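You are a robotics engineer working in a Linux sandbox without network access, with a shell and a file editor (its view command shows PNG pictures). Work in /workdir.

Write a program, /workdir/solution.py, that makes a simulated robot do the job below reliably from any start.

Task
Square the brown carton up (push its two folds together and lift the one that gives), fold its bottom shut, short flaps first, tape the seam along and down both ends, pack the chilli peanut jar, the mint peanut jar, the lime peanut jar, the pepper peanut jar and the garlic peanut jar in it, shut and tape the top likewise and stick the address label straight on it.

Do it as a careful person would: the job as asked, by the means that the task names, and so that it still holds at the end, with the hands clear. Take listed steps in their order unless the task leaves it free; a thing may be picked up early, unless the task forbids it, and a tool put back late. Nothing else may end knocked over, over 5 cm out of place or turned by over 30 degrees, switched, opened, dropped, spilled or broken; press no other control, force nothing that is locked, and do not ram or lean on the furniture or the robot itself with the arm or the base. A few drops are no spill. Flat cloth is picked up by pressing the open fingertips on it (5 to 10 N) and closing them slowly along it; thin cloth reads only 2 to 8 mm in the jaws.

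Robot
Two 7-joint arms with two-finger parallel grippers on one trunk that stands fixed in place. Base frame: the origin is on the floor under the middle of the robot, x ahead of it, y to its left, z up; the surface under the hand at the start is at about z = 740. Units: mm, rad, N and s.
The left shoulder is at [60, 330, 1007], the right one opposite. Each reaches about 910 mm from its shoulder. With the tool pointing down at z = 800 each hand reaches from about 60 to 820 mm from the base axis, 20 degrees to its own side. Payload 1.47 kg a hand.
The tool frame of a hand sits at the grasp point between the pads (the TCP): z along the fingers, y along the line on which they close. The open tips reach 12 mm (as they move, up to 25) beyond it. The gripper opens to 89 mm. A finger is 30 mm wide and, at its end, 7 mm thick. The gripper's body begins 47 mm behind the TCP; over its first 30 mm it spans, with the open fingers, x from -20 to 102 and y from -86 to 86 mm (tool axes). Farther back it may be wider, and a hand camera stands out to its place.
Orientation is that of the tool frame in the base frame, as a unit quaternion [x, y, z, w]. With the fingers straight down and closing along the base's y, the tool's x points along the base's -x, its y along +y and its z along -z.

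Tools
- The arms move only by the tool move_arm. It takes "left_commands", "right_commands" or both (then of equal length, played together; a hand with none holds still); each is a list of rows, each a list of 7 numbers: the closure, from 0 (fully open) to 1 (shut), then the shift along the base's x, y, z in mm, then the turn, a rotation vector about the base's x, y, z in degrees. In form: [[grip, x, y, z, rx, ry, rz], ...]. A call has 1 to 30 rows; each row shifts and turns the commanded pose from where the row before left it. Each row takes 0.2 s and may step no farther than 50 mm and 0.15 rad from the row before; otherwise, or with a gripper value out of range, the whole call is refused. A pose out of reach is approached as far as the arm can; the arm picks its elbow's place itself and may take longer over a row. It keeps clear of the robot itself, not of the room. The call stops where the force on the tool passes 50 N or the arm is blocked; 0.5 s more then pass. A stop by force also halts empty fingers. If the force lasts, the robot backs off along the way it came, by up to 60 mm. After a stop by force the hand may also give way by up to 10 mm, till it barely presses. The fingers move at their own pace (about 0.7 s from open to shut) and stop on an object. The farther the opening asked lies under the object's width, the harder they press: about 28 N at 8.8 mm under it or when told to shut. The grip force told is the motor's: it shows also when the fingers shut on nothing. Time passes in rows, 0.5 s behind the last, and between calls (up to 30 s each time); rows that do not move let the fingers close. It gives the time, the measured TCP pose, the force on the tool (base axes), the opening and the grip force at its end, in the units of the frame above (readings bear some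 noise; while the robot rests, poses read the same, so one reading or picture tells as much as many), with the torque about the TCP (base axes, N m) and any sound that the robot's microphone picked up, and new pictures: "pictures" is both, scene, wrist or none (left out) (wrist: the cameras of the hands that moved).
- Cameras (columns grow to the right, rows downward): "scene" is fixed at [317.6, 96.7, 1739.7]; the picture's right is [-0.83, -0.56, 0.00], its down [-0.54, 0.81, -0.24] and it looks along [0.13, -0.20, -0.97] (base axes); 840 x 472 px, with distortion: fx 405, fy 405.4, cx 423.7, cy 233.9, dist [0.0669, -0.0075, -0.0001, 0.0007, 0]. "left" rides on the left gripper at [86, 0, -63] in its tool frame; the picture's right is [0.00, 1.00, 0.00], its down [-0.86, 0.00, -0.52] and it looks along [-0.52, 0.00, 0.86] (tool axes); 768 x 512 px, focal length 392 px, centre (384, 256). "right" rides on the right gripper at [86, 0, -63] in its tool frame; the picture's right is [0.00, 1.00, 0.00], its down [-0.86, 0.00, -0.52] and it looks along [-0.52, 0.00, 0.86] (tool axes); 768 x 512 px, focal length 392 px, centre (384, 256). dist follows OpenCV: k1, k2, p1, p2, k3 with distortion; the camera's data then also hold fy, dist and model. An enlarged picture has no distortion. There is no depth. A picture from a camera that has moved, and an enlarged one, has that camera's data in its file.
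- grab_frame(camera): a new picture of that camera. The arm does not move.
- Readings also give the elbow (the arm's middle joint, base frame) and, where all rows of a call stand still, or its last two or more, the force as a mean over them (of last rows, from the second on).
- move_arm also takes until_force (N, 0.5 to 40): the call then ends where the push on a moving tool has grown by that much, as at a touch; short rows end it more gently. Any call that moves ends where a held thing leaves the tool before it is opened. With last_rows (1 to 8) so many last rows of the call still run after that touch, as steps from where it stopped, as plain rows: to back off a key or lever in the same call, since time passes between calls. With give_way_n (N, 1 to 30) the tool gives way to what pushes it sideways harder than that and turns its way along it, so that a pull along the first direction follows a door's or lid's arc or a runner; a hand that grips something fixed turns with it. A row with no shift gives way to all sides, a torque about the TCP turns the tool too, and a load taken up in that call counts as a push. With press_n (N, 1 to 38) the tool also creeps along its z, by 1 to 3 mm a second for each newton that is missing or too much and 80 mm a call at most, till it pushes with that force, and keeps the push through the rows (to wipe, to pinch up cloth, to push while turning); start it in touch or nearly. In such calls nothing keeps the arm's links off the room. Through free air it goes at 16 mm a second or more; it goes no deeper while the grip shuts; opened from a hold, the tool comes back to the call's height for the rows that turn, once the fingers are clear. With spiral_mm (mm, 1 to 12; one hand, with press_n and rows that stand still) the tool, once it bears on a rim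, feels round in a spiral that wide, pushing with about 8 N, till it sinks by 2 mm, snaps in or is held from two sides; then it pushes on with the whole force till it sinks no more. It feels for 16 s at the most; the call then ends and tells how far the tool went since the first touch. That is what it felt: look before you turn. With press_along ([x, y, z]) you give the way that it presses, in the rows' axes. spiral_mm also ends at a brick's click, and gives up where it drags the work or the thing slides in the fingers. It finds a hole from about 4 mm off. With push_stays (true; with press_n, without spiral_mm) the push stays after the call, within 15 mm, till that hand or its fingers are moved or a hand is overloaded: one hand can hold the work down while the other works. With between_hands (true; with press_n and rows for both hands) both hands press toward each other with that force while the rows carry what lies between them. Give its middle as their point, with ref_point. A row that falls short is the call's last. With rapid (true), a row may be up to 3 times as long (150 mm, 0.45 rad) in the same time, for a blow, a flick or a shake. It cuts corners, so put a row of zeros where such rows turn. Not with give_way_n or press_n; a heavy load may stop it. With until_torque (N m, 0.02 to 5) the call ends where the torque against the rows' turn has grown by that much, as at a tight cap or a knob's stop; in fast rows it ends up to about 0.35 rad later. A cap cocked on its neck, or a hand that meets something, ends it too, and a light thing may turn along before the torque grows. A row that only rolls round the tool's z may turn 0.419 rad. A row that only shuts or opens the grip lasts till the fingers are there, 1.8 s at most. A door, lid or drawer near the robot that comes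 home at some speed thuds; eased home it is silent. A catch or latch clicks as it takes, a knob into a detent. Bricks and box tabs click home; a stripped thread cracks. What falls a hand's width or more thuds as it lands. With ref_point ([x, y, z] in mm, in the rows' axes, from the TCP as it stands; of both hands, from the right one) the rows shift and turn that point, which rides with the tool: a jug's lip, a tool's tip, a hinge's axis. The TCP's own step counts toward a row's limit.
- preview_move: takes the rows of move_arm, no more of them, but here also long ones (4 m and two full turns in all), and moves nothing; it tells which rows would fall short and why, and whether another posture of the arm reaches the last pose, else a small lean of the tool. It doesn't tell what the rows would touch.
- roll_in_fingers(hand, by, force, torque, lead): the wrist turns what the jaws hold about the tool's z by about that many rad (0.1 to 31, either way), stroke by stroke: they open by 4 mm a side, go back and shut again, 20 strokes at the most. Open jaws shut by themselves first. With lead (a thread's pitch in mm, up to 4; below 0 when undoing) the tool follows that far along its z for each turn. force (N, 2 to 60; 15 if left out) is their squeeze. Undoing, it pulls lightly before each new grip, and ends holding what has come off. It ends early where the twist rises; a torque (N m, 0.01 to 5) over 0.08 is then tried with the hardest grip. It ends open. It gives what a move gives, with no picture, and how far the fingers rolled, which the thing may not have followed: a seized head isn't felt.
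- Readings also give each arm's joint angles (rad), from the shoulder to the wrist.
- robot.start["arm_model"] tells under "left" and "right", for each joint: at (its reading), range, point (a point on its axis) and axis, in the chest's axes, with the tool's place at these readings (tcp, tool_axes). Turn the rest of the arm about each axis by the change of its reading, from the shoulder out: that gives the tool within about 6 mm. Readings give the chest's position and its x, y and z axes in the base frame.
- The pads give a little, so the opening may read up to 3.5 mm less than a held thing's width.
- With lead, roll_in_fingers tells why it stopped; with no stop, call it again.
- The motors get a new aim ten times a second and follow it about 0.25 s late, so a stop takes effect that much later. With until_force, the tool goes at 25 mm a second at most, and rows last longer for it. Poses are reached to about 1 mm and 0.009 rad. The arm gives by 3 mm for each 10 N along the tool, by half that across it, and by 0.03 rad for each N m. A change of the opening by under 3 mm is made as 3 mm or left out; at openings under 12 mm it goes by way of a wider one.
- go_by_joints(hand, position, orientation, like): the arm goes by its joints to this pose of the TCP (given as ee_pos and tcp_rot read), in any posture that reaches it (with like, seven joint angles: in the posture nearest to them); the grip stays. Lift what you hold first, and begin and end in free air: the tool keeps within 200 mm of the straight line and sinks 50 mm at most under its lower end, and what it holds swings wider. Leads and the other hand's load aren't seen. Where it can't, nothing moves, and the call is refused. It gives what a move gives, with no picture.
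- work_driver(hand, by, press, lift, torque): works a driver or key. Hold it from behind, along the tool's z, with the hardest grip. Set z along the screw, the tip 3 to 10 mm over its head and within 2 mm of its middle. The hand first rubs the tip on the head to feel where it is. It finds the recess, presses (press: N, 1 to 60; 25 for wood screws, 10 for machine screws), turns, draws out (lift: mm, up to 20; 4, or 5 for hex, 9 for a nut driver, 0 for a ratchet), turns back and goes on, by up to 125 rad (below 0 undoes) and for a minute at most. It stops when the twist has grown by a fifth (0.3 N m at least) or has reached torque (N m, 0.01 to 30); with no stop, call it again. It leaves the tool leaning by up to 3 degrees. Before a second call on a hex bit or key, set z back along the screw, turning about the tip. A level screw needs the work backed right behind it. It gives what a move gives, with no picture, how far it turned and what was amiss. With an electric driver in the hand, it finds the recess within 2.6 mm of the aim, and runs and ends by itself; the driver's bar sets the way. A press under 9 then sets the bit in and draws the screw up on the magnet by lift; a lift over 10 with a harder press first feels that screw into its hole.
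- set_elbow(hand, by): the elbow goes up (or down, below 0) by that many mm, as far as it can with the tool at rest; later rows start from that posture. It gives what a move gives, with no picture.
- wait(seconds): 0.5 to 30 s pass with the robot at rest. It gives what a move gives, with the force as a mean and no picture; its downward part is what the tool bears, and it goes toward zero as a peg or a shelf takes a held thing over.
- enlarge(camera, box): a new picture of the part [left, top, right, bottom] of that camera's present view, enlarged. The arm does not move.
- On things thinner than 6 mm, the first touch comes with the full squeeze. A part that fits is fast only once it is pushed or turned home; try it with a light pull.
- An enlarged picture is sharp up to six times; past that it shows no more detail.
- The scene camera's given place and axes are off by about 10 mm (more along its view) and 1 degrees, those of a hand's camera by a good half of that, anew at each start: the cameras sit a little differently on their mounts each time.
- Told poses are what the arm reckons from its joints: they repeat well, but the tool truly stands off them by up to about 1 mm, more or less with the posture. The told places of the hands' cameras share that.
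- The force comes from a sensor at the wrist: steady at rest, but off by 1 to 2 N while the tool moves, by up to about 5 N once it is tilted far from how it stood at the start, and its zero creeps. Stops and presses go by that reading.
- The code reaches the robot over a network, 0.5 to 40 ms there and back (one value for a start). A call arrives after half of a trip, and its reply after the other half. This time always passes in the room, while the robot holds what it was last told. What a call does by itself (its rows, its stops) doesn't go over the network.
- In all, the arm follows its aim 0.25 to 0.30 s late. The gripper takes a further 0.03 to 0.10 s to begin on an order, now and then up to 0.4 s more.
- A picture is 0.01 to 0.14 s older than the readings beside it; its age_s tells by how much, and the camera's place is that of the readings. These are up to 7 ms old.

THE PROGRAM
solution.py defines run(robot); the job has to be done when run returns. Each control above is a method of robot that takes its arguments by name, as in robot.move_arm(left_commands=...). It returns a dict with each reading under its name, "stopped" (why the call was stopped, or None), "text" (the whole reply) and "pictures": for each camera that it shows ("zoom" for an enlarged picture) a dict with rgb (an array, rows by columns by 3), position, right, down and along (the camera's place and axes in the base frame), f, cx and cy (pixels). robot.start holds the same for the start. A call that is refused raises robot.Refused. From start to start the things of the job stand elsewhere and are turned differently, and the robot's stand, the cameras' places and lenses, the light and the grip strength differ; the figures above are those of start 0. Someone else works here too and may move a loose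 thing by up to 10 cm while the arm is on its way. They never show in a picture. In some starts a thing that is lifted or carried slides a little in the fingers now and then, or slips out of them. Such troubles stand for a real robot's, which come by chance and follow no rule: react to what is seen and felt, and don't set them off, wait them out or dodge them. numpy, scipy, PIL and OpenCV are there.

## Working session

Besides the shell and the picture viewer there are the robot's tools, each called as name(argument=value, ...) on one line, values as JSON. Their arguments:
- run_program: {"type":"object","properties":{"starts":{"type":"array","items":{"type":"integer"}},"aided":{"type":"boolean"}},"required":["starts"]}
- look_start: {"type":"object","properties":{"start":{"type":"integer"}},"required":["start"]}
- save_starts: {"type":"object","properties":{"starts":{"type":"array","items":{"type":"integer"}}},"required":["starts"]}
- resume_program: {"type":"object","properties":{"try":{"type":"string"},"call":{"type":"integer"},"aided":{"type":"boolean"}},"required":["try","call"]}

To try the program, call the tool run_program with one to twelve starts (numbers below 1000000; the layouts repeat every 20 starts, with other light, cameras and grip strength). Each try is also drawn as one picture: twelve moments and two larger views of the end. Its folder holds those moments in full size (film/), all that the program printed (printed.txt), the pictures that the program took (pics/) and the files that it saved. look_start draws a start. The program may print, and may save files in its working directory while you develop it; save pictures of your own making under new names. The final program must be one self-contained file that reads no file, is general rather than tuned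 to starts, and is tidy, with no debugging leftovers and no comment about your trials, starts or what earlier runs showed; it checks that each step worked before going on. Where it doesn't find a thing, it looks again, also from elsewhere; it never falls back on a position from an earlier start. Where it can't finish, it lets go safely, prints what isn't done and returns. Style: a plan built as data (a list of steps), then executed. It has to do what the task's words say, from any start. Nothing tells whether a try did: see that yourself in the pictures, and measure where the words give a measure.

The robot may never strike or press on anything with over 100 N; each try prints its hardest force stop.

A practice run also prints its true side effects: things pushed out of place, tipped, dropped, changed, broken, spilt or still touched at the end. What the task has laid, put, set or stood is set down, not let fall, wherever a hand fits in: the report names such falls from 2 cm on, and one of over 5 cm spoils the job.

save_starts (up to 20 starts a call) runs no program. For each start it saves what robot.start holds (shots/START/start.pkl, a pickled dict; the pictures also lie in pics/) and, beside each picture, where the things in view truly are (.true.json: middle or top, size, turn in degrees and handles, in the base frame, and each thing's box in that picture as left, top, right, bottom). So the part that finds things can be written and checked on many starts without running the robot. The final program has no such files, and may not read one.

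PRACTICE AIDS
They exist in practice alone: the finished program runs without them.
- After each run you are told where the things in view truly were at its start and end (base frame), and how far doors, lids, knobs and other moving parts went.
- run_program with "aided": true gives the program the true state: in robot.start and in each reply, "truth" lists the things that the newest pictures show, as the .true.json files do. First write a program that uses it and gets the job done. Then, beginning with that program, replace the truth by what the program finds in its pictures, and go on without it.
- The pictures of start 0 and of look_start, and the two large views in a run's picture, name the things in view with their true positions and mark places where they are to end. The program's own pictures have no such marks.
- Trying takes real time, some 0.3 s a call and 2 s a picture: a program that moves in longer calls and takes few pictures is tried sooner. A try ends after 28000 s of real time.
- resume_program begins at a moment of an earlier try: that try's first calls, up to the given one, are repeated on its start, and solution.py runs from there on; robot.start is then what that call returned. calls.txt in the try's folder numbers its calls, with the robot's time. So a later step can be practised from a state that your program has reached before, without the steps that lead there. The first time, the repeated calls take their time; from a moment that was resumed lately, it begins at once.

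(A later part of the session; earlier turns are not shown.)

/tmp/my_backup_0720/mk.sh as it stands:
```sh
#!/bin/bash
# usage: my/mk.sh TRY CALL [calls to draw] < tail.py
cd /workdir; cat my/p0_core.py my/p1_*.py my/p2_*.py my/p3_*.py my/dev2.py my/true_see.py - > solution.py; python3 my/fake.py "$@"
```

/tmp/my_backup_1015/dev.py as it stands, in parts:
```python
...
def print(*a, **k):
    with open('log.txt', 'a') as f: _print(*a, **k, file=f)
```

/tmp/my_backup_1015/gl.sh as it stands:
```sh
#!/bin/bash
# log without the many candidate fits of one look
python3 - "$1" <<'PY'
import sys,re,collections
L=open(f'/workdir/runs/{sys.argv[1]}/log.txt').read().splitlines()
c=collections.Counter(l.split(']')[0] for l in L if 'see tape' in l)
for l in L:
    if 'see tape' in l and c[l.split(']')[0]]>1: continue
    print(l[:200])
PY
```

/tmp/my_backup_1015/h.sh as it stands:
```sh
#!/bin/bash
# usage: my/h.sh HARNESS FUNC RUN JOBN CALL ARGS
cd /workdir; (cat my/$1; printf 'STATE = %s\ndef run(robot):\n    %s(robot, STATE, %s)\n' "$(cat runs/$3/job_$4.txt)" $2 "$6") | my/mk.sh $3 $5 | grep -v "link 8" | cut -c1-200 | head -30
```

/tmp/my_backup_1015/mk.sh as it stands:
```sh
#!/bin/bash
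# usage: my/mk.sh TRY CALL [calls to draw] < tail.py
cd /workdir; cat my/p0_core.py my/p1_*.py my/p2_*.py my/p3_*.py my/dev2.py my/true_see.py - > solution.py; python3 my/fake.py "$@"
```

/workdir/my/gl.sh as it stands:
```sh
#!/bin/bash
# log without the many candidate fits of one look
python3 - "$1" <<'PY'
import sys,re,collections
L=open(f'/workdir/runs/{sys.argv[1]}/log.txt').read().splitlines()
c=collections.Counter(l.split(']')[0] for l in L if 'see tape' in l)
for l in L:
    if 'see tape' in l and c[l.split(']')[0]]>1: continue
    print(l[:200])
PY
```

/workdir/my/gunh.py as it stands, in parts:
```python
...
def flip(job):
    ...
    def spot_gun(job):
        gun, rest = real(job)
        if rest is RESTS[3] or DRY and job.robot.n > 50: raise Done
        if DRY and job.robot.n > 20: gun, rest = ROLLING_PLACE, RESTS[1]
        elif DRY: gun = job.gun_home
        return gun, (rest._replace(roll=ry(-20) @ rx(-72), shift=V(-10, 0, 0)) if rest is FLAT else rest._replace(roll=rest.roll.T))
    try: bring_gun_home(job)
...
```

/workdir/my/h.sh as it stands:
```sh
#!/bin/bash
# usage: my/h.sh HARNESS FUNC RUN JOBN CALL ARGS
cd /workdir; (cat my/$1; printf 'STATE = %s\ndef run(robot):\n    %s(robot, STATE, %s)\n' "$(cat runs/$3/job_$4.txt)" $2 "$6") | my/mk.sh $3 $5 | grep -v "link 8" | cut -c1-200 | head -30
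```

```bash
cd /workdir; sed -i 's/rest._replace(roll=rest.roll.T)/rest._replace(roll=rx(-55))/; s/ry(-20) @ rx(-72), shift/rx(-55), shift/' my/gunh.py; my/h.sh gunh.py guntests 121_start127 96 96 "[[-1,'flip'],[42],[40],[45],[38],[47]]"
```

```text
call 18: right stretched 0.41 row 4 [ 611. -631. 1040.]; right UNREACHABLE -1.94 row 4 [ 611. -631. 1040.] q[ 2.1 -1.3 -1.9  0.4 -0.   1.9 -0.8]
call 19: right UNREACHABLE -2.0 row 0 [ 611. -631. 1040.] q[ 2.1 -1.3 -1.9  0.4  0.   1.9 -0.8]; right stretched 0.43 row 0 [ 611. -631. 1040.]
call 20 swing right: line -206
call 102 swing right: line -5
dry ok 121 calls 224 s {'left': array([ 0.3,  0.2,  0.5,  1.9, -0.2,  0.8, -1.3]), 'right': array([ 1.9, -1.2, -1.4,  1.5, -0.4,  1. , -0.3])}
```

resume_program(try="121_start127", call=96, aided=true)

```text
start 127: the program ran to its end; ended at 1556 s after 412 calls; force stops 0; side effects: carton back bottom is still touched; carton front bottom is still touched; tape gun was dropped, not set down; picture: runs/127_start127/film.png
truly, at the start (base frame, mm): brown carton middle [500.0, -157.0, 742.0], turned -89.0 degrees; chilli peanut jar middle [369.0, 176.0, 788.0], turned -106.0 degrees; brown carton inside top [455.0, -158.0, 838.0], turned -89.0 degrees; mint peanut jar middle [404.0, 79.0, 788.0], turned -97.0 degrees; lime peanut jar middle [461.0, 165.0, 788.0], turned -88.0 degrees; pepper peanut jar middle [496.0, 68.0, 788.0], turned -106.0 degrees; garlic peanut jar middle [552.0, 154.0, 788.0], turned -97.0 degrees; address label middle [683.0, 85.0, 815.0], turned -84.0 degrees; brown carton left bottom flap middle [404.0, -139.0, 749.0], turned to 0.0 degrees (shut 90.0, open 0.0); brown carton left wall middle [499.0, -137.0, 749.0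], turned to 2.0 degrees (shut 90.0, open 0.0); brown carton front bottom flap middle [401.0, -159.0, 742.0], turned to 0.0 degrees (shut 90.0, open 0.0); brown carton left top flap middle [594.0, -136.0, 749.0], turned to 0.0 degrees (shut 90.0, open 0.0); brown carton front top flap middle [598.0, -156.0, 742.0], turned to 0.0 degrees (shut 90.0, open 0.0); brown carton back bottom flap middle [404.0, -349.0, 752.0], turned to 0.0 degrees (shut 90.0, open 0.0); brown carton back wall middle [503.0, -347.0, 752.0], turned to 178.0 degrees (shut 90.0, open 0.0); jar board middle [455.0, 119.0, 745.0], turned -97.0 degrees
truly, at the end (base frame, mm): brown carton middle [515.0, -35.0, 886.0], turned 143.0 degrees; chilli peanut jar middle [369.0, 176.0, 788.0], turned -106.0 degrees; brown carton inside top [456.0, -112.0, 931.0], turned 143.0 degrees; mint peanut jar middle [404.0, 79.0, 788.0], turned -97.0 degrees; lime peanut jar middle [461.0, 165.0, 788.0], turned -88.0 degrees; pepper peanut jar middle [496.0, 68.0, 788.0], turned -106.0 degrees; garlic peanut jar middle [552.0, 154.0, 788.0], turned -97.0 degrees; address label middle [683.0, 85.0, 815.0], turned -84.0 degrees; brown carton front bottom flap middle [486.0, -74.0, 939.0], turned to 88.2 degrees (shut 90.0, open 0.0); brown carton back bottom flap middle [422.0, -147.0, 939.0], turned to 88.2 degrees (shut 90.0, open 0.0); brown carton right bottom flap middle [398.0, -70.0, 933.0], turned to 89.7 degrees (shut 90.0, open 0.0); brown carton left bottom flap middle [509.0, -151.0, 933.0], turned to 89.7 degrees (shut 90.0, open 0.0); brown carton back wall middle [392.0, -186.0, 886.0], turned to 92.0 degrees (shut 90.0, open 0.0); brown carton right wall middle [361.0, -40.0, 886.0], turned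 to 88.0 degrees (shut 90.0, open 0.0); brown carton back top flap middle [393.0, -185.0, 788.0], turned to 0.2 degrees (shut 90.0, open 0.0); brown carton left top flap middle [546.0, -181.0, 792.0], turned to 1.3 degrees (shut 90.0, open 0.0)
truly, parts that move: brown carton left bottom flap turns from 90 (shut) to 0 (open) degrees: 0 at the start, 0 to 90 on the way, 89.7 at the end; brown carton left wall turns from 90 (shut) to 0 (open) degrees: 2 at the start, 2 to 88.1 on the way, 88 at the end; brown carton front bottom flap turns from 90 (shut) to 0 (open) degrees: 0 at the start, 0 to 90.3 on the way, 88.2 at the end; brown carton left top flap turns from 90 (shut) to 0 (open) degrees: 0 at the start, 0 to 1.3 on the way, 1.3 at the end; brown carton front top flap turns from 90 (shut) to 0 (open) degrees: 0 at the start, 0 to 0 on the way, 0 at the end; brown carton back bottom flap turns from 90 (shut) to 0 (open) degrees: 0 at the start, 0 to 90.2 on the way, 88.2 at the end; brown carton back wall turns from 90 (shut) to 0 (open) degrees: 178 at the start, 91.9 to 178 on the way, 92 at the end; brown carton right bottom flap turns from 90 (shut) to 0 (open) degrees: 90 at the start, 89.7 to 90 on the way, 89.7 at the end
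```

```bash
cd /workdir; my/gl.sh 127_start127 | cut -c1-200 | head -80
```

```text
TEST [-1, 'flip'] 0
[4] see tape gun [ 408.4 -525.2  769. ] -14.1 fit 0.91 moved 4 err [-2.4 -0.8  0. ] -0.1 1.2s
   rest 2 [ 650.6 -586.9  769. ] 130 [-25.  28.  98.   9.]
[26] see tape gun [ 653.2 -583.1  769. ] 130.9 fit 0.99 moved 5 err [   0.7   -2.1 -139. ] -0.1 1.0s
   [34 move_arm] stopped in row 2 (right hand): touch
[35] rolled r p[ 617.5 -622.9  846.3] F[ 2.  -0.1 -2.7] w34.1
   rest 3 [ 587.1 -634.4  769. ] 18 [-18. -23. -16.  85.]
  TRUE 47 False {'centre': [683.0, -619.0, 767.0], 'yaw': 19.0, 'tilt': 176, 'foot_top_z': [727.0, 808.0], 'handles': [[589.0, -633.0, 761.0]]}
   rest 3 [ 586.3 -634.   769. ] 18 [-18. -23. -15.  85.]
[58] see tape gun [ 590.7 -632.7  769. ] 18.4 fit 0.83 moved 5 err [ 1.7 -0.3  8. ] -0.6 1.6s
   [62 move_arm] stopped in row 9 (right hand): the held thing left the tool
   rest 3 [ 560.6 -628.9  769. ] 22 [-20. -18. -16.  86.]
[74] see tape gun [ 562.2 -628.1  769. ] 22.5 fit 0.81 moved 2 err [-0.3 -1.1  8. ] -0.5 1.1s
   [82 move_arm] stopped in row 19 (right hand): touch
[83] rolled r p[ 494.7 -514.   789.1] F[-0.2 -0.1  0. ] w22.1
   rest 1 [ 453.9 -510.5  769. ] -16 [-77.  97.  47. -84.]
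[98] see tape gun [ 451.9 -511.   769. ] -16.2 fit 0.98 moved 2 err [-1.9  2.6 -3. ] -0.2 1.5s
   [106 move_arm] stopped in row 21 (right hand): touch
[107] rolled r p[ 495.1 -514.2  785.5] F[-0.6 -0.4  1.4] w33.5
   rest 0 [ 487.8 -500.2  769. ] -36 [ 86.  76.  -2. -87.]
[122] see tape gun [ 488.4 -502.4  769. ] -35.4 fit 0.96 moved 2 err [ 1.7 -1.7  0. ] -0.4 1.5s
[128] gun down r p[ 455.2 -534.7  771.8] F[ 0.1 -0.   0.4] w22.1
[131] see tape gun [ 411.8 -523.6  769. ] -14.6 fit 0.94 moved 1 err [ 0.9 -0.4  0. ] -0.6 1.3s
  TRUE 133 False {'centre': [506.0, -529.0, 769.0], 'yaw': -14.0, 'tilt': 0, 'foot_top_z': [740.0, 798.0], 'handles': [[411.0, -523.0, 769.0]]}
TEST [42] 133
[137] see tape gun [ 407.8 -523.5  769. ] -14.3 fit 0.91 moved 4 err [-3.  -1.3  0. ] -0.3 1.1s
DROP 42 of 55 [ 667.3 -396.8 1127. ]
   [143 move_arm] heard: thud
  TRUE 144 False {'centre': [527.0, -496.0, 923.0], 'yaw': 130.0, 'tilt': 24, 'foot_top_z': [836.0, 1011.0], 'handles': [[597.0, -553.0, 954.0]]}
   rest 0 [ 876.7 -538.6  769. ] 111 [89. 96. 42. 79.]
[157] drawn r p[ 714.4 -495.1  800.8] F[ 4.3 -0.6  8.6] w26.8
   rest 0 [ 734.3 -490.9  769. ] 107 [ 88.  87. -23. -90.]
[171] see tape gun [ 733.9 -489.9  769. ] 107.6 fit 0.86 moved 1 err [0.4 1.  0. ] 0.6 0.7s
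[177] gun down r p[ 456.3 -533.6  771.1] F[ 0.1 -0.8 -1.1] w22.1
[180] see tape gun [ 414.3 -523.2  769. ] -14.6 fit 0.94 moved 3 err [ 1.6 -0.8  0. ] -0.6 0.9s
  TRUE 182 False {'centre': [508.0, -529.0, 769.0], 'yaw': -14.0, 'tilt': 0, 'foot_top_z': [740.0, 798.0], 'handles': [[413.0, -522.0, 769.0]]}
TEST [40] 182
[186] see tape gun [ 409.7 -522.5  769. ] -14.5 fit 0.90 moved 5 err [-3.1 -1.3  0. ] -0.5 0.7s
DROP 40 of 55 [ 648.2 -424.5 1119.1]
   [192 move_arm] heard: thud
  TRUE 193 False {'centre': [527.0, -497.0, 923.0], 'yaw': 130.0, 'tilt': 24, 'foot_top_z': [836.0, 1010.0], 'handles': [[596.0, -554.0, 954.0]]}
   rest 0 [ 827. -629.  769.] 112 [87. 88.  3.  0.]
[206] drawn r p[ 670.7 -564.   798.3] F[ 4.6 -1.2 10.8] w26.0
   rest 0 [ 689.6 -559.5  769. ] 112 [ 85.  89.  10. -91.]
[220] see tape gun [ 687.7 -558.6  769. ] 112.3 fit 0.91 moved 2 err [-0.1  1.5  0. ] 0.3 1.4s
[226] gun down r p[ 454.6 -533.3  771.9] F[-0.5  0.4 -1.2] w22.1
[229] see tape gun [ 411.8 -523.3  769. ] -14.4 fit 0.95 moved 0 err [ 1.1 -1.   0. ] -0.4 0.8s
  TRUE 231 False {'centre': [505.0, -528.0, 769.0], 'yaw': -14.0, 'tilt': 0, 'foot_top_z': [740.0, 798.0], 'handles': [[411.0, -522.0, 769.0]]}
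TEST [45] 231
[235] see tape gun [ 407.6 -522.8  769. ] -14.2 fit 0.91 moved 4 err [-3.1 -1.6  0. ] -0.2 0.7s
DROP 45 of 55 [ 696.  -355.2 1138.7]
   [241 move_arm] heard: thud
  TRUE 242 False {'centre': [529.0, -498.0, 923.0], 'yaw': 130.0, 'tilt': 24, 'foot_top_z': [834.0, 1013.0], 'handles': [[598.0, -555.0, 956.0]]}
   rest 0 [ 916.8 -476.9  769. ] 119 [87. 93. 31. 74.]
   [252 move_arm] stopped in row 29 (right hand): touch
[258] drawn r p[ 644.9 -363.8  821.3] F[ 0.1 -0.1  0. ] w60.1
   rest 0 [ 913.9 -479.9  769. ] 118 [88. 97. 31. 75.]
[274] drawn r p[ 747.  -444.5  804.5] F[ 4.8 -0.9  8.7] w26.0
   rest 0 [ 773.5 -434.8  769. ] 117 [ 86.  91. -12.  39.]
[289] drawn r p[ 607.  -411.4  779.7] F[ 6.8 -3.1  3.8] w23.7
   rest 0 [ 607.8 -418.5  769. ] 109 [ 85.  88.  13. -91.]
[303] see tape gun [ 606.7 -416.5  769. ] 109.0 fit 0.96 moved 2 err [0.6 0.1 0. ] 0.0 0.8s
[309] gun down r p[ 455.1 -534.8  772. ] F[-0.8 -1.  -0.7] w22.1
[312] see tape gun [ 412.7 -523.8  769. ] -14.9 fit 0.95 moved 1 err [ 0.9 -0.6  0. ] 0.1 0.7s
  TRUE 314 False {'centre': [507.0, -530.0, 769.0], 'yaw': -15.0, 'tilt': 0, 'foot_top_z': [740.0, 798.0], 'handles': [[412.0, -523.0, 769.0]]}
TEST [38] 314
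[318] see tape gun [ 408.9 -523.4  769. ] -14.5 fit 0.91 moved 4 err [-2.9 -1.2  0. ] 0.5 0.9s
DROP 38 of 55 [ 629.1 -452.3 1111.3]
   [324 move_arm] heard: thud
  TRUE 325 False {'centre': [528.0, -497.0, 923.0], 'yaw': 130.0, 'tilt': 24, 'foot_top_z': [835.0, 1011.0], 'handles': [[597.0, -554.0, 955.0]]}
   rest 0 [ 830.2 -463.3  769. ] 122 [ 84.  92.  19. -83.]
[338] drawn r p[ 662.3 -430.8  791.7] F[ 3.6 -0.7  6.3] w22.1
   rest 0 [ 669.7 -432.1  769. ] 118 [ 85.  90.   0. -91.]
[352] see tape gun [ 667.9 -431.   769. ] 118.1 fit 0.96 moved 2 err [0.  0.1 0. ] 0.1 1.1s
[358] gun down r p[ 456.  -534.6  771.6] F[-0.5 -0.  -1.2] w22.1
[361] see tape gun [ 413.3 -523.5  769. ] -14.5 fit 0.95 moved 2 err [ 1.4 -0.2  0. ] -0.5 1.0s
  TRUE 363 False {'centre': [507.0, -529.0, 769.0], 'yaw': -14.0, 'tilt': 0, 'foot_top_z': [740.0, 798.0], 'handles': [[412.0, -523.0, 769.0]]}
TEST [47] 363
[367] see tape gun [ 409.2 -523.4  769. ] -14.3 fit 0.92 moved 4 err [-2.6 -1.   0. ] -0.3 0.8s
DROP 47 of 55 [ 688.3 -325.2 1145.9]
```

```bash
cd /workdir; my/gl.sh 127_start127 | cut -c1-200 | tail -n +81; python3 - <<'E'
import json,numpy as np
p0=None
for l in open('/workdir/runs/127_start127/states.jsonl'):
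    s=json.loads(l)
    if 'left_ee_pos' not in s: continue
    p=np.array(s['left_ee_pos'])
    if p0 is None or np.linalg.norm(p-p0)>2.5: print(s['n'],s['call'],p,s['left_contact_force'],(s['stopped'] or '')[:40]); p0=p
E
```

```text
   [373 move_arm] heard: thud
  TRUE 374 False {'centre': [528.0, -497.0, 924.0], 'yaw': 130.0, 'tilt': 24, 'foot_top_z': [836.0, 1011.0], 'handles': [[597.0, -554.0, 955.0]]}
   rest 0 [ 876.5 -356.5  769. ] 111 [ 88.  93. -31.  16.]
[387] drawn r p[ 707.5 -346.3  798.4] F[ 4.3 -0.2  7.9] w23.9
   rest 0 [ 725.8 -340.1  769. ] 106 [ 87.  89. -25. -91.]
[401] see tape gun [ 725.6 -337.8  769. ] 106.5 fit 0.92 moved 2 err [0.3 0.4 0. ] 0.5 1.1s
[407] gun down r p[ 456.3 -534.8  771.9] F[-0.1  0.2 -1.2] w22.1
[410] see tape gun [ 412.9 -523.7  769. ] -14.7 fit 0.95 moved 1 err [ 1.1 -0.5  0. ] 0.3 1.5s
  TRUE 412 False {'centre': [507.0, -529.0, 769.0], 'yaw': -15.0, 'tilt': 0, 'foot_top_z': [740.0, 798.0], 'handles': [[412.0, -523.0, 769.0]]}
1 go_by_joints [ 453.4 -107.6  962.1] [-5.4, 6.2, 19.7] 
34 move_arm [ 453.8 -108.9  964.9] [-0.3, 2.5, 4.9] stopped in row 2 (right hand): the force
82 move_arm [ 453.2 -109.7  968.4] [1.5, 1.2, 4.2] stopped in row 19 (right hand): the forc
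267 go_by_joints [ 453.6 -110.4  966. ] [0.9, -0.6, 4.4] 
```

```bash
cd /workdir; ls my; wc -l my/p*.py; cat my/p2_c.py
```

```text
a.png
b.png
base.py
cam.py
col.py
cols.py
dev.py
dev2.py
drop.py
drop.sh
ed.py
fake.py
final.py
flaps.py
g127.sh
gfit.py
gl.sh
gp.py
gun.py
gunh.py
h.sh
jarh.py
kin.py
last.sh
lids.py
m.py
margins.py
mk.sh
mont.py
opt.py
p0_core.py
p1_eyes.py
p2_a.py
p2_b.py
p2_c.py
p2_d.py
p3_plan.py
pics.py
plan.py
res.sh
res2.sh
seat.py
seq.py
slots.py
solution_107.txt
solution_116.txt
st.py
sv.py
t1.py
t10.py
t11.py
t12.py
t13.py
t14.py
t15.py
t16.py
t17.py
t18.py
t19.py
t2.py
t20.py
t3.py
t4.py
t5.py
t6.py
t7.py
t8.py
t9.py
taph.py
top.sh
topple.py
trk.py
true_see.py
v1.py
v2.py
ver.py
vis.py
why.sh
  336 my/p0_core.py
  274 my/p1_eyes.py
  373 my/p2_a.py
  385 my/p2_b.py
  242 my/p2_c.py
  116 my/p2_d.py
   79 my/p3_plan.py
    9 my/pics.py
   26 my/plan.py
 1840 total
# ---------------------------------------------------------------- turning over, packing


def quarter_turn(job, middle, there, roll, extent, name):
    """Clasps the carton by its end walls, lifts it, rolls it by a quarter turn and sets it down."""
    arms, style = job.arms, Clasp(45, DOWN, AHEAD)
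    body = box(extent[0], (-LONG - 2, LONG + 2), V(0, extent[1]) + TABLE - middle.origin[2], 5)

    def above(frame):
        return both_clasp([(frame.shifted(0, 0, 130), roll + 10)], END_WALL + 40, style)

    for h, (pose,) in above(middle).items():
        arms.swing(h, pose, POSTURES[h + name])
    middle = job.close_in(Shape('carton', [('brown', body)], 20), middle, above)
    arms.go(**both_clasp([(middle, roll)], END_WALL + 16, style), step=20)
    move_clasped(arms, middle, there, roll, 90, TABLE + 178, END_WALL, style)
    arms.go(**both_clasp([(there.shifted(0, 0, 40), roll + 80)], END_WALL + 22, style), step=20)
    away = [(there.at_height(TABLE + 230), roll + 70), (there.at_height(TABLE + 270), -30)]
    arms.go(**both_clasp(away, END_WALL + 40, style))


def turn_over(job):
    """Turns the carton onto its taped bottom, in two quarter turns about its long axis."""
    middle = Frame((*job.carton.origin[:2], TABLE + 130), job.carton.yaw + 90)
    lying = Frame((470, -218, TABLE + 97), 20)
    quarter_turn(job, middle, lying, -40, ((-SHORT - 2, SHORT + 2), 198), ' at end')
    quarter_turn(job, lying, lying.at_height(TABLE + 68), -55, ((-130, 68), 197), ' at lying end')
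    job.carton = Frame((*lying.origin[:2], UPRIGHT), lying.yaw - 90)


JAR_GRIP, LYING_GRIP = 48.0, 33.0   # the height of the TCP on a standing and on a lying jar
JAR_OPEN, LYING_OPEN, JAR_LET_GO = 70.0, 63.0, 60.0
JAR_HELD = 49.3                     # the opening asked of fingers that hold a jar
FLOOR, OVER_FLAPS = TABLE + 8, UPRIGHT + FLAP + 35
# Each jar's place in the carton: u, v, where the hand's camera faces (all in the carton's axes) and the hand's lean.
SLOTS = {
    'chilli': (73, 3, 167, -18),
    'mint': (0, 3, 15, 12),
    'lime': (-62, 4, 0, -10),
    'pepper': (31, 60, -90, -18),
    'garlic': (31, -49, 90, -11),
}
LAID, STOOD = Frame((600, 335, TABLE), 35), Frame((550, 300, TABLE), 8)   # where a fallen jar is laid and stood up


def at_jar(foot, facing, lean, opening=JAR_OPEN, height=JAR_GRIP):
    """The pose that has the fingers round a jar."""
    return Pose(V(*foot) + height * UP, rz(facing + 180) @ ry(lean) @ DOWN, opening)


def room_at(job, name, pose):
    """How far, up to 14 mm, a hand at a jar keeps from the other jars, the carton, the label feeder and the wall."""
    points = hand_outline(pose)
    blocks = (job.carton, (LONG + 4, SHORT + 4, FLAP + 6)), (job.label.shifted(15, 0, -40), (75, 80, 42))
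    gaps = [(np.abs(frame.local(points)) - size).max(1).min() - 5 for frame, size in blocks]
    gaps += [SIDE_WALL - 10 - points[:, 1].max(), SIDE_WALL - 110 - pose.wrist()[1]]
    return min(*gaps, *gaps_to_jars(job, points, name), 14)


def watch_carton(job):
    """Takes the right hand out of the left one's way, to where its camera sees the whole carton."""
    job.arms.shift('right', V(0, -120, 30))
    job.arms.swing('right', eye_on(job.carton.point(0, 0, 30), 460, job.carton.yaw + 180, 48), POSTURES['over label'])


def follow_carton(job):
    """Notes a new place of the open carton if both cameras see it there; the jar in the hand hides part of it."""
    left, right = [standing(job.carton, FLAP).locate(job.look(h), job.carton, 110, 20)[0] for h in HANDS]
    if left.near(right, 12, 5) and not any(seen.near(job.carton, 12) for seen in (left, right)):
        job.carton = left.toward(right, 0.5)


def swing_over(arms, pose):
    """Takes the left hand over a pose, high enough for a jar to clear the flaps; near the wall the elbow draws in."""
    x, y, _ = pose.p
    if x < TABLE_EDGE or y > SIDE_WALL - 120:
        raise Failed('the hand has no room over the jar')
    elbow = np.interp(max(y, pose.wrist()[1]), (200, 320), (0, -0.5))
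    posture = POSTURES['over jars'] + V(0, 0, elbow, 0, 0, 0, np.radians(wrap(pose.facing() - bearing('left', pose.p))))
    arms.rise('left', OVER_FLAPS + JAR_GRIP)
    arms.swing('left', pose.at_height(OVER_FLAPS + JAR_GRIP), posture)


def grip_jar(arms, name, pose):
    """Brings the open fingers down to the pose, feeling their way, shuts them on a jar and lifts it a little."""
    if arms.move('left', pose.shifted(60 * UP), pose, step=5, rest=1, until_force=5):
        arms.shift('left', 60 * UP, step=15)
        raise Missed('something is in the way of the fingers')
    arms.grasp('left', name + ' jar', 2 * JAR_RADIUS, JAR_HELD)
    width = arms.opening('left')
    arms.shift('left', 20 * UP, step=8)
    show(arms, 'lifted %.1f' % arms.reply['left_finger_force'] if not DRY else '', ['left'])
    if arms.opening('left') < width - 1.2:
        set_jar_down(arms, pose)
        raise Missed('the %s jar has slid to the fingertips' % name)


def set_jar_down(arms, pose):
    """Lowers the jar until it touches, at about the pose given, and lets go of it."""
    arms.move('left', pose.opened(JAR_HELD).shifted(30 * UP), step=15, rest=1)
    arms.tare('left')
    if not arms.move('left', pose.opened(JAR_HELD).shifted(-10 * UP), step=3, until_force=3) and not DRY:
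        arms.check_hold('left')
    show(arms, 'touch', ['left'])
    arms.release('left', JAR_LET_GO)
    arms.move('left', pose.opened(JAR_LET_GO).shifted(60 * UP), step=10)


def fallen(name):
    """A jar on its side, with x toward its bottom: its lid, and the whole of it."""
    colour = 'dark' if name == 'pepper' else LIDS[name].colour
    lid = V(*[(x, LID_RADIUS * sin(a), JAR_RADIUS + LID_RADIUS * cos(a))
              for x in (-38, -23) for a in range(-60, 61, 15)])
    body = drum(0, 0, JAR_RADIUS - 1, (-36, 36)) @ ry(90).T + JAR_RADIUS * UP
    return Shape('fallen %s jar' % name, [(colour, lid), ('mottled ' + colour, body)], 12, -0.05)


def on_side(jar, height, offset, lean):
    """The pose that has the fingers round a fallen jar, by the offset from its middle toward its bottom."""
    facing = bearing('left', jar.origin) + np.clip(wrap(jar.yaw - bearing('left', jar.origin)), -165, 160)
    return at_jar(jar.point(offset, 0, 0), facing, lean, LYING_OPEN, height)


def draw_jar_clear(job, name, jar):
    """Sets the half-open fingertips astride a fallen jar and draws it toward where there is most room round it."""
    def astride(offset, tilt):
        axis = on_side(Frame(jar.origin, wrap(jar.yaw, 180)), JAR_RADIUS, offset, 0)
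        R = axis.R @ rx(tilt)
        return Pose(axis.p - (tips(36) + 19) * R[:, 2], R, 36)

    def room(way):
        return sum(room_at(job, name, on_side(jar, LYING_GRIP, 0, 0).shifted(t * way)) for t in (0.3, 0.6, 1))

    arms = job.arms
    pose = max((astride(*how) for how in product((0, -18, 18), (0, 12, -12, 24, -24))),
               key=lambda pose: min(room_at(job, name, pose), 3))
    way = max((rz(a) @ V(50, 0, 0) for a in range(0, 360, 20)), key=room)
    swing_over(arms, pose.shifted(way))
    arms.move('left', pose.shifted(90 * UP), pose.shifted(45 * UP), step=15)
    arms.bear_down('left', 65, 7)
    show(arms, 'astride %s' % way, ['left'])
    arms.shift('left', way, step=4, rest=2, until_force=15)
    arms.shift('left', 90 * UP, step=10)
    return Frame(jar.origin + way, jar.yaw)


def stand_jar_up(job, name, jar):
    """Lays a fallen jar where there is room, takes it anew with a slanting hand and stands it up."""
    arms, shape, grip = job.arms, fallen(name), None

    def merit(pose):
        wrist = pose.wrist() - SHOULDERS['left']
        return min(room_at(job, name, pose), np.linalg.norm(wrist) - 280, 690 - np.linalg.norm(wrist + 240 * UP), 5)

    def above(jar):
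        nonlocal grip
        grips = product((LYING_GRIP, LYING_GRIP + 8), (0, 18, -8), (0, 15, -15, 30, 45))
        grip = max(grips, key=lambda grip: merit(on_side(jar, *grip)))
        print('   grip', grip, merit(on_side(jar, *grip)))  #dev
        swing_over(arms, on_side(jar, *grip))
        return dict(left=[on_side(jar, *grip).shifted(100 * UP)])

    jar = job.close_in(shape, jar, above, reach=36, swing=40)
    for _ in range(2):
        if room_at(job, name, on_side(jar, *grip)) < 0:
            jar = job.close_in(shape, draw_jar_clear(job, name, jar), above, reach=60, swing=40)
    grip_jar(arms, name, on_side(jar, *grip))
    swing_over(arms, on_side(LAID, *grip))
    set_jar_down(arms, on_side(LAID, *grip))
    jar = job.close_in(shape, LAID, lambda jar: dict(left=[on_side(jar, 130, 0, 20)]), reach=60, swing=40)
    arms.move('left', on_side(jar, 120, -3, 55), turn=5)
    grip_jar(arms, name, on_side(jar, LYING_GRIP, -3, 55))
    arms.move('left', *[at_jar(STOOD.origin, STOOD.yaw, lean, JAR_HELD, 100) for lean in (10, -35)], step=15, turn=5)
    set_jar_down(arms, at_jar(STOOD.origin, STOOD.yaw, -35, height=JAR_HEIGHT / 2 + 3))
    arms.move('left', at_jar(STOOD.origin, STOOD.yaw, -10, height=170))
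    return STOOD


def search_jar(job, name):
    """Looks over the board and the table for a jar, stands it up if it has fallen, and returns where it stands."""
    sights = []
    for y in (120, 350):
        swing_over(job.arms, at_jar((490, y - 60, TABLE), 90, 20))
        sights.append((job.look('left'), Frame((490, y, 0), 0)))

    def best(shape, heights, swing):
        found = [shape.locate(views, middle.at_height(z), 180, swing) for views, middle in sights for z in heights]
        seen, fit = max(found, key=lambda pair: pair[1])
        return seen if fit > shape.least_fit else None

    if seen := best(LIDS[name], (TABLE, BOARD), 0):
        return seen
    if seen := best(fallen(name), [(TABLE + BOARD) / 2], 180):
        return stand_jar_up(job, name, seen)
    raise Failed('the %s jar is not to be found' % name)


def take_jar(job, name):
    """Takes a jar from above, with the lean that it needs in the carton."""
    arms, (_, _, turn, lean), facing = job.arms, SLOTS[name], None

    def merit(jar, facing):
        return room_at(job, name, at_jar(jar.origin, facing, lean)) - 0.02 * abs(facing - job.carton.yaw - turn)

    def above(jar):
        nonlocal facing
        facing = max(bearing('left', jar.origin) + np.arange(-165, 136, 15), key=lambda facing: merit(jar, facing))
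        print('   facing', name, round(facing), round(room_at(job, name, at_jar(jar.origin, facing, lean, JAR_OPEN)), 1))  #dev
        swing_over(arms, at_jar(jar.origin, facing, lean))
        return dict(left=[at_jar(jar.origin + 90 * UP, facing, lean)])

    for _ in range(5):
        try:
            job.jars[name] = job.close_in(LIDS[name], job.jars[name], above, swing=0)
        except Unseen:
            job.jars[name] = search_jar(job, name)
            continue
        if not jars_moved(job):
            return grip_jar(arms, name, at_jar(job.jars[name].origin, facing, lean))
    raise Failed('the %s jar cannot be taken' % name)


def pack_jar(job, name):
    """Stands a jar at its place in the carton, and looks that it stands there."""
    arms, (u, v, turn, lean) = job.arms, SLOTS[name]
    take_jar(job, name)
    aim = at_jar(job.carton.point(u, v, 0), job.carton.yaw + turn, lean)
    try:
        swing_over(arms, aim)
    except Missed:    # a jar that slips out over its place may still stand there
        if np.hypot(*(arms.place('left') - aim.p)[:2]) > 40:
            raise
    follow_carton(job)
    slot = job.carton.at_height(FLOOR).shifted(u, v, 0)
    down, over = [at_jar(slot.at_height(z).origin, slot.yaw + turn, lean, JAR_HELD) for z in (FLOOR, OVER_FLAPS)]
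    if arms.holds['left']:
        with suppress(Missed):
            arms.move('left', over, step=15)
            set_jar_down(arms, down)
    arms.move('left', over.opened(JAR_LET_GO), step=25, rest=1)
    job.find(LIDS[name], slot, 'left', reach=24, swing=0)
    del job.jars[name]
```

```bash
cd /workdir; cat my/p0_core.py my/p3_plan.py
```

```text
"""Squares up a flat carton, tapes its bottom, packs five jars, tapes its top and labels it.

The job is the list PLAN at the end of this file. Lengths are in mm, forces in N and angles in degrees,
except for joint angles. In the standing carton's axes, u runs along the seam, away from the robot, and v to its left.
"""
import re
from collections import namedtuple
from contextlib import suppress
from itertools import combinations, product

import cv2
import numpy as np
from scipy.ndimage import map_coordinates
from scipy.optimize import least_squares, minimize
from scipy.spatial.transform import Rotation

# ---------------------------------------------------------------- geometry

HANDS = ('left', 'right')
JAWS = 89.0
WRIST = 255.0    # how far the wrist lies behind the TCP
SHOULDERS = {'left': (60, 330, 1007), 'right': (60, -330, 1007)}


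def V(*a):
    return np.array(a, float)


def unit(a):
    return np.asarray(a, float) / np.linalg.norm(a)


def sin(a):
    return np.sin(np.radians(a))


def cos(a):
    return np.cos(np.radians(a))


def rx(a):
    return Rotation.from_euler('x', a, degrees=True).as_matrix()


def ry(a):
    return Rotation.from_euler('y', a, degrees=True).as_matrix()


def rz(a):
    return Rotation.from_euler('z', a, degrees=True).as_matrix()


def wrap(a, period=360):
    return (a + period / 2) % period - period / 2


def turn_between(A, B):
    return Rotation.from_matrix(B @ A.T).as_rotvec()


def bearing(hand, p):
    """The direction of a place from a shoulder; the hand's camera can face up to 167 degrees either side of it."""
    x, y, _ = p - SHOULDERS[hand]
    return np.degrees(np.arctan2(y, x))


def stretch(hand, p):
    """How far out from a shoulder a place lies."""
    return np.hypot(*(p - SHOULDERS[hand])[:2])


def tips(opening):
    """How far the fingertips reach beyond the TCP."""
    return 12 + 12.5 * np.sqrt(max(0, 1 - (opening / JAWS) ** 2))


def hand_outline(pose):
    """Points on the fingers, the gripper's body and its camera."""
    y, z = pose.opening / 2, tips(pose.opening)
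    boxes = [((-25, 25), (-52, 52), (-130, -47)), ((75, 110), (-20, 20), (-100, -58)),
             ((-55, -28), (-20, 20), (-120, -82))]
    for s in (1, -1):
        boxes.append(((-15, 15), (s * y, s * (y + 12)), (z - 45, z)))
        boxes += [((-12, 12), (s * y, s * (y + out)), (-70, front)) for out, front in ((18, -20), (31, -34), (45, -48))]
    points = [point for spans in boxes for point in product(*[np.linspace(a, b, 5) for a, b in spans])]
    return pose.p + points @ pose.R.T


UP = V(0, 0, 1)
DOWN = np.diag([-1.0, 1.0, -1.0])    # fingers down, camera toward -x
ACROSS = rz(90) @ DOWN               # fingers down, camera toward -y
AHEAD = rz(180) @ DOWN               # fingers down, camera toward +x


class Pose(namedtuple('Pose', 'p R opening')):
    """A hand's place, orientation and opening."""

    def shifted(self, d):
        return self._replace(p=self.p + d)

    def opened(self, opening):
        return self._replace(opening=opening)

    def at_height(self, z):
        return self._replace(p=V(*self.p[:2], z))

    def facing(self):
        """The direction in which the camera stands out."""
        return np.degrees(np.arctan2(self.R[1, 0], self.R[0, 0]))

    def wrist(self):
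        return self.p - WRIST * self.R[:, 2]

    def toward(self, other, t):
        R = Rotation.from_rotvec(turn_between(self.R, other.R) * t).as_matrix() @ self.R
        return Pose(self.p + (other.p - self.p) * t, R, self.opening + (other.opening - self.opening) * t)


class Frame:
    """A level frame: its origin and its yaw (degrees) in the base frame."""

    def __init__(self, origin, yaw):
        self.origin, self.yaw, self.R = V(*origin), yaw, rz(yaw)

    def point(self, *p):
        return self.origin + self.R @ V(*p)

    def local(self, p):
        return (np.asarray(p) - self.origin) @ self.R

    def shifted(self, *d):
        return Frame(self.point(*d), self.yaw)

    def at_height(self, z):
        return Frame((*self.origin[:2], z), self.yaw)

    def toward(self, other, t):
        return Frame(self.origin + (other.origin - self.origin) * t, self.yaw + (other.yaw - self.yaw) * t)

    def near(self, other, distance, turn=180):
        return np.linalg.norm(self.origin - other.origin) <= distance and abs(wrap(self.yaw - other.yaw)) <= turn

    def hand(self, p, R, opening=0, part=None):
        """The pose that puts a part of the tool (the middle of the fingertips, if none is named) at p."""
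        part = (0, 0, tips(opening)) if part is None else part
        return Pose(self.point(*p) - self.R @ R @ V(*part), self.R @ R, opening)


# ---------------------------------------------------------------- moving

class Failed(Exception):
    """A step could not be finished."""


class OutOfReach(Failed):
    """A hand could only go part of the way."""


class Unseen(Failed):
    """A thing is not near where it was."""


class Missed(Failed):
    """The fingers have not got a thing, or have lost it; the step may be tried again."""


class Arms:
    """Keeps the commanded poses and turns lists of poses into rows."""

    def __init__(self, robot):
        self.robot, self.reply = robot, robot.start
        self.aim = {h: Pose(self.place(h), self.axes(h), self.opening(h)) for h in HANDS}
        self.zero = {h: np.zeros(3) for h in HANDS}
        self.holds = {h: None for h in HANDS}
        self.heard = ''

    def place(self, hand):
        return V(*self.reply[hand + '_ee_pos'])

    def axes(self, hand):
        return Rotation.from_quat(self.reply[hand + '_tcp_rot']).as_matrix()

    def opening(self, hand):
        return self.reply[hand + '_grip_width']

    def force(self, hand):
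        return V(*self.reply.get(hand + '_mean force', self.reply[hand + '_contact_force'])) - self.zero[hand]

    def take(self, reply):
        self.reply = reply
        self.heard += ' ' + (reply.get('heard') or '')

    def adopt(self, *hands):
        """Takes the measured poses as the commanded ones."""
        for h in hands:
            self.aim[h] = Pose(self.place(h), self.axes(h), self.aim[h].opening)

    def tare(self, *hands):
        """Zeroes the force and the tracking error of hands that stand free."""
        self.take(self.robot.wait(seconds=0.5))
        self.adopt(*hands)
        for h in hands:
            self.zero[h] = self.zero[h] + self.force(h)

    def spell_out(self, ways, step, turn):
        """The hands' ways as equally long lists of poses, one for each row."""
        track = {h: [self.aim[h]] for h in ways}
        for k in range(max(map(len, ways.values()))):
            legs = {h: (track[h][-1], way[min(k, len(way) - 1)]) for h, way in ways.items()}
            rows = max(max(np.linalg.norm(b.p - a.p) / step, np.degrees(np.linalg.norm(turn_between(a.R, b.R))) / turn)
                       for a, b in legs.values())
            rows = max(1, int(np.ceil(rows)))
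            for h, (a, b) in legs.items():
                track[h] += [a.toward(b, (i + 1) / rows) for i in range(rows)]
        return {h: poses[1:] for h, poses in track.items()}

    def rows(self, hand, poses):
        return [np.r_[np.clip(1 - b.opening / JAWS, 0, 1), b.p - a.p, np.degrees(turn_between(a.R, b.R))].tolist()
                for a, b in zip([self.aim[hand]] + poses, poses)]

    def go(self, left=None, right=None, step=45, turn=8, rest=0, **options):
        """Moves through lists of poses. Returns True if a touch that was asked for ended the move."""
        ways = {h: list(way) + [way[-1]] * rest for h, way in zip(HANDS, (left, right)) if way}
        track = self.spell_out(ways, step, turn) if ways else {}
        while any(track.values()):
            before = dict(self.aim)
            commands = {h + '_commands': self.rows(h, poses[:30]) for h, poses in track.items()}
            self.take(self.robot.move_arm(**commands, **options))
            stopped = self.reply['stopped'] or ''
            row = re.search(r'row (\d+)', stopped)
            done = int(row.group(1)) if row else 30
            for h, poses in track.items():
                self.aim[h] = poses[:done][-1]
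            if not stopped and 'out of reach' not in self.reply['text']:
                track = {h: poses[30:] for h, poses in track.items()}
                continue
            self.adopt(*HANDS)
            if 'as much as was asked' in stopped:
                idle = {h: [before[h]] for h in HANDS if h not in track}
                if any(np.linalg.norm(way[0].p - self.aim[h].p) > 2 for h, way in idle.items()):
                    self.go(**idle, step=4)
                return True
            if 'held thing left' not in stopped:
                raise Failed(stopped) if stopped else OutOfReach('a pose is out of reach')
            hand = 'left' if 'left hand' in stopped else 'right'
            self.check_hold(hand)
            track = self.spell_out({h: track[h][done - 1:] if h in track else [before[h]] for h in HANDS}, step, turn)
        return False

    def check_hold(self, hand):
        """Called when something is felt to leave a hand; that only matters if the hand was meant to hold it."""
        lost, self.holds[hand] = self.holds[hand], None
        if lost:
            raise Missed('the %s has slipped out of the fingers' % lost)

    def move(self, hand, *poses, **options):
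        return self.go(**{hand: poses}, **options)

    def shift(self, hand, d, **options):
        return self.move(hand, self.aim[hand].shifted(d), **options)

    def rise(self, hand, z):
        if self.aim[hand].p[2] < z:
            self.shift(hand, (z - self.aim[hand].p[2]) * UP, step=30)

    def set_jaws(self, hand, opening):
        self.move(hand, self.aim[hand].opened(opening))

    def grasp(self, hand, name, width, opening=0):
        """Closes the fingers on a thing; if they do not stop at its width, opens them and draws back."""
        before = self.aim[hand]
        self.set_jaws(hand, opening)
        if abs(self.opening(hand) - width) > 2.2 and not DRY:
            self.move(hand, before)
            self.shift(hand, 90 * UP, step=20)
            raise Missed('the %s is not between the fingers' % name)
        self.holds[hand] = name

    def release(self, hand, opening):
        self.holds[hand] = None
        self.set_jaws(hand, opening)

    def pose_at(self, hand, angles):
        """Where the joint angles put the hand."""
        start = self.robot.start
        model, chest = start['arm_model'][hand], np.array(start['chest axes']).T
        p, R = V(*model['tcp']), np.array(model['tool_axes']).T
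        turns = Rotation.from_rotvec(np.array(model['axis']) * (angles - model['at'])[:, None]).as_matrix()
        for point, turn in zip(model['point'][::-1], turns[::-1]):
            p, R = point + turn @ (p - point), turn @ R
        return Pose(start['chest position'] + chest @ p, chest @ R, self.aim[hand].opening)

    def angles_for(self, hand, pose, posture):
        """The joint angles that give the pose, with the upper arm turned as in the posture given."""
        def miss(angles):
            there = self.pose_at(hand, angles)
            return np.r_[(there.p - pose.p) / 300, turn_between(pose.R, there.R),
                         (angles - posture) * (0.002, 0.002, 0.03, 0.002, 0.002, 0.002, 0.002)]

        return least_squares(miss, posture, bounds=np.array(self.robot.start['arm_model'][hand]['range']).T).x

    def swing(self, hand, pose, posture, halvings=2):
        """Goes by the joints, through free air, into a posture like the one given; if refused, in two halves."""
        like = self.angles_for(hand, pose, posture)
        try:
            self.take(self.robot.go_by_joints(hand=hand, position=pose.p.tolist(), like=like.tolist(),
                                              orientation=Rotation.from_matrix(pose.R).as_quat().tolist()))
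        except self.robot.Refused as refusal:
            print('   refused', refusal, np.round(like, 2).tolist())  #dev
            if not halvings:
                raise Failed(str(refusal)) from None
            between = (like + self.reply[hand + '_joint angles']) / 2
            midway = self.pose_at(hand, between)._replace(p=(self.place(hand) + pose.p) / 2)
            self.swing(hand, midway, between, halvings - 1)
            self.swing(hand, pose, like, halvings - 1)
            return
        self.adopt(hand)
        if self.reply['stopped']:
            if 'held thing left' in self.reply['stopped']:
                self.check_hold(hand)
            raise Failed(self.reply['stopped'])

    def press(self, hand, way, force, tries=4):
        """Corrects the commanded pose along a direction until the hand pushes that way with the force given."""
        for _ in range(tries):
            missing = force + self.force(hand) @ way
            if abs(missing) < 0.15 * force:
                return
            self.shift(hand, way * np.clip(missing * 0.4, -6, 6), step=4, rest=2)

    def bear_down(self, hand, most, force):
        """Lowers a hand, by so many mm at most, until it touches, and presses there."""
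        self.tare(hand)
        if not self.shift(hand, -most * UP, step=3, until_force=3) and not DRY:
            raise Failed('the %s hand meets nothing' % hand)
        self.press(hand, -UP, force)
# ---------------------------------------------------------------- the plan

Step = namedtuple('Step', 'goal action arguments tries', defaults=((), 1))


def shut_and_tape(side, leg):
    """The steps that shut one side. The tape reaches down each end by the leg; the top's stays above the middle."""
    return [Step('square the carton for shutting its ' + side, carry_carton, (WORK,)),
            Step('fold its %s shut' % side, fold_flaps),
            Step('take the tape gun', take_gun, tries=3),
            Step('tape its ' + side, tape_seam, (leg,), tries=3),
            Step('put the tape gun back', put_gun_back),
            Step('check the tape on its ' + side, check_tape, (leg,), tries=3)]


PLAN = [
    Step('find the things', survey),
    Step('open the flat carton', open_carton, tries=3),
    Step('stand it bottom up', stand_carton),
    *shut_and_tape('bottom', 50),
    Step('turn it over', turn_over),
    Step('draw it near the jars', carry_carton, (PACK,)),
    Step('make room for packing', watch_carton),
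    *[Step('pack the %s peanut jar' % name, pack_jar, (name,), tries=4) for name in SLOTS],
    *shut_and_tape('top', 38),
    Step('peel the address label off its feeder', take_label, tries=3),
    Step('stick it on the carton', stick_label),
    Step('rub it down', rub_label),
]


def perform(job, step):
    for left in range(step.tries, 0, -1):
        try:
            return step.action(job, *step.arguments)
        except Missed as trouble:
            if left == 1:
                raise
            print('Trying again: %s.' % trouble)


def let_go(job):
    """Sets down what the hands hold, opens them and lifts them clear."""
    arms = job.arms

    def return_gun(hand):
        if arms.holds[hand] == GUN.name:
            with suppress(OutOfReach):
                arms.rise(hand, job.carton.origin[2] + 230)
            put_gun_back(job)

    def set_down(hand):
        if arms.holds[hand]:
            down = {h: [pose.at_height(TABLE + 30)] for h, pose in arms.aim.items() if arms.holds[h]}
            arms.go(**down, step=5, until_force=4)

    def open_fingers(hand):
        arms.release(hand, arms.opening(hand) + 12)

    def lift(hand):
        aside = arms.aim[hand].shifted(V(0, 15 if hand == 'left' else -15, 0))
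        arms.move(hand, aside, aside.shifted(120 * UP), step=10, until_force=8)

    for action, hand in product((return_gun, set_down, open_fingers, lift), HANDS):
        with suppress(Failed, job.robot.Refused):
            action(hand)


def run(robot):
    job = Job(robot)
    for k, step in enumerate(PLAN):
        try:
            perform(job, step)
        except (Failed, robot.Refused) as trouble:
            print('Stopped: %s.' % trouble)
            let_go(job)
            print('Not done: %s.' % '; '.join(later.goal for later in PLAN[k:]))
            return
    print('The carton is packed, taped and labelled.')
```

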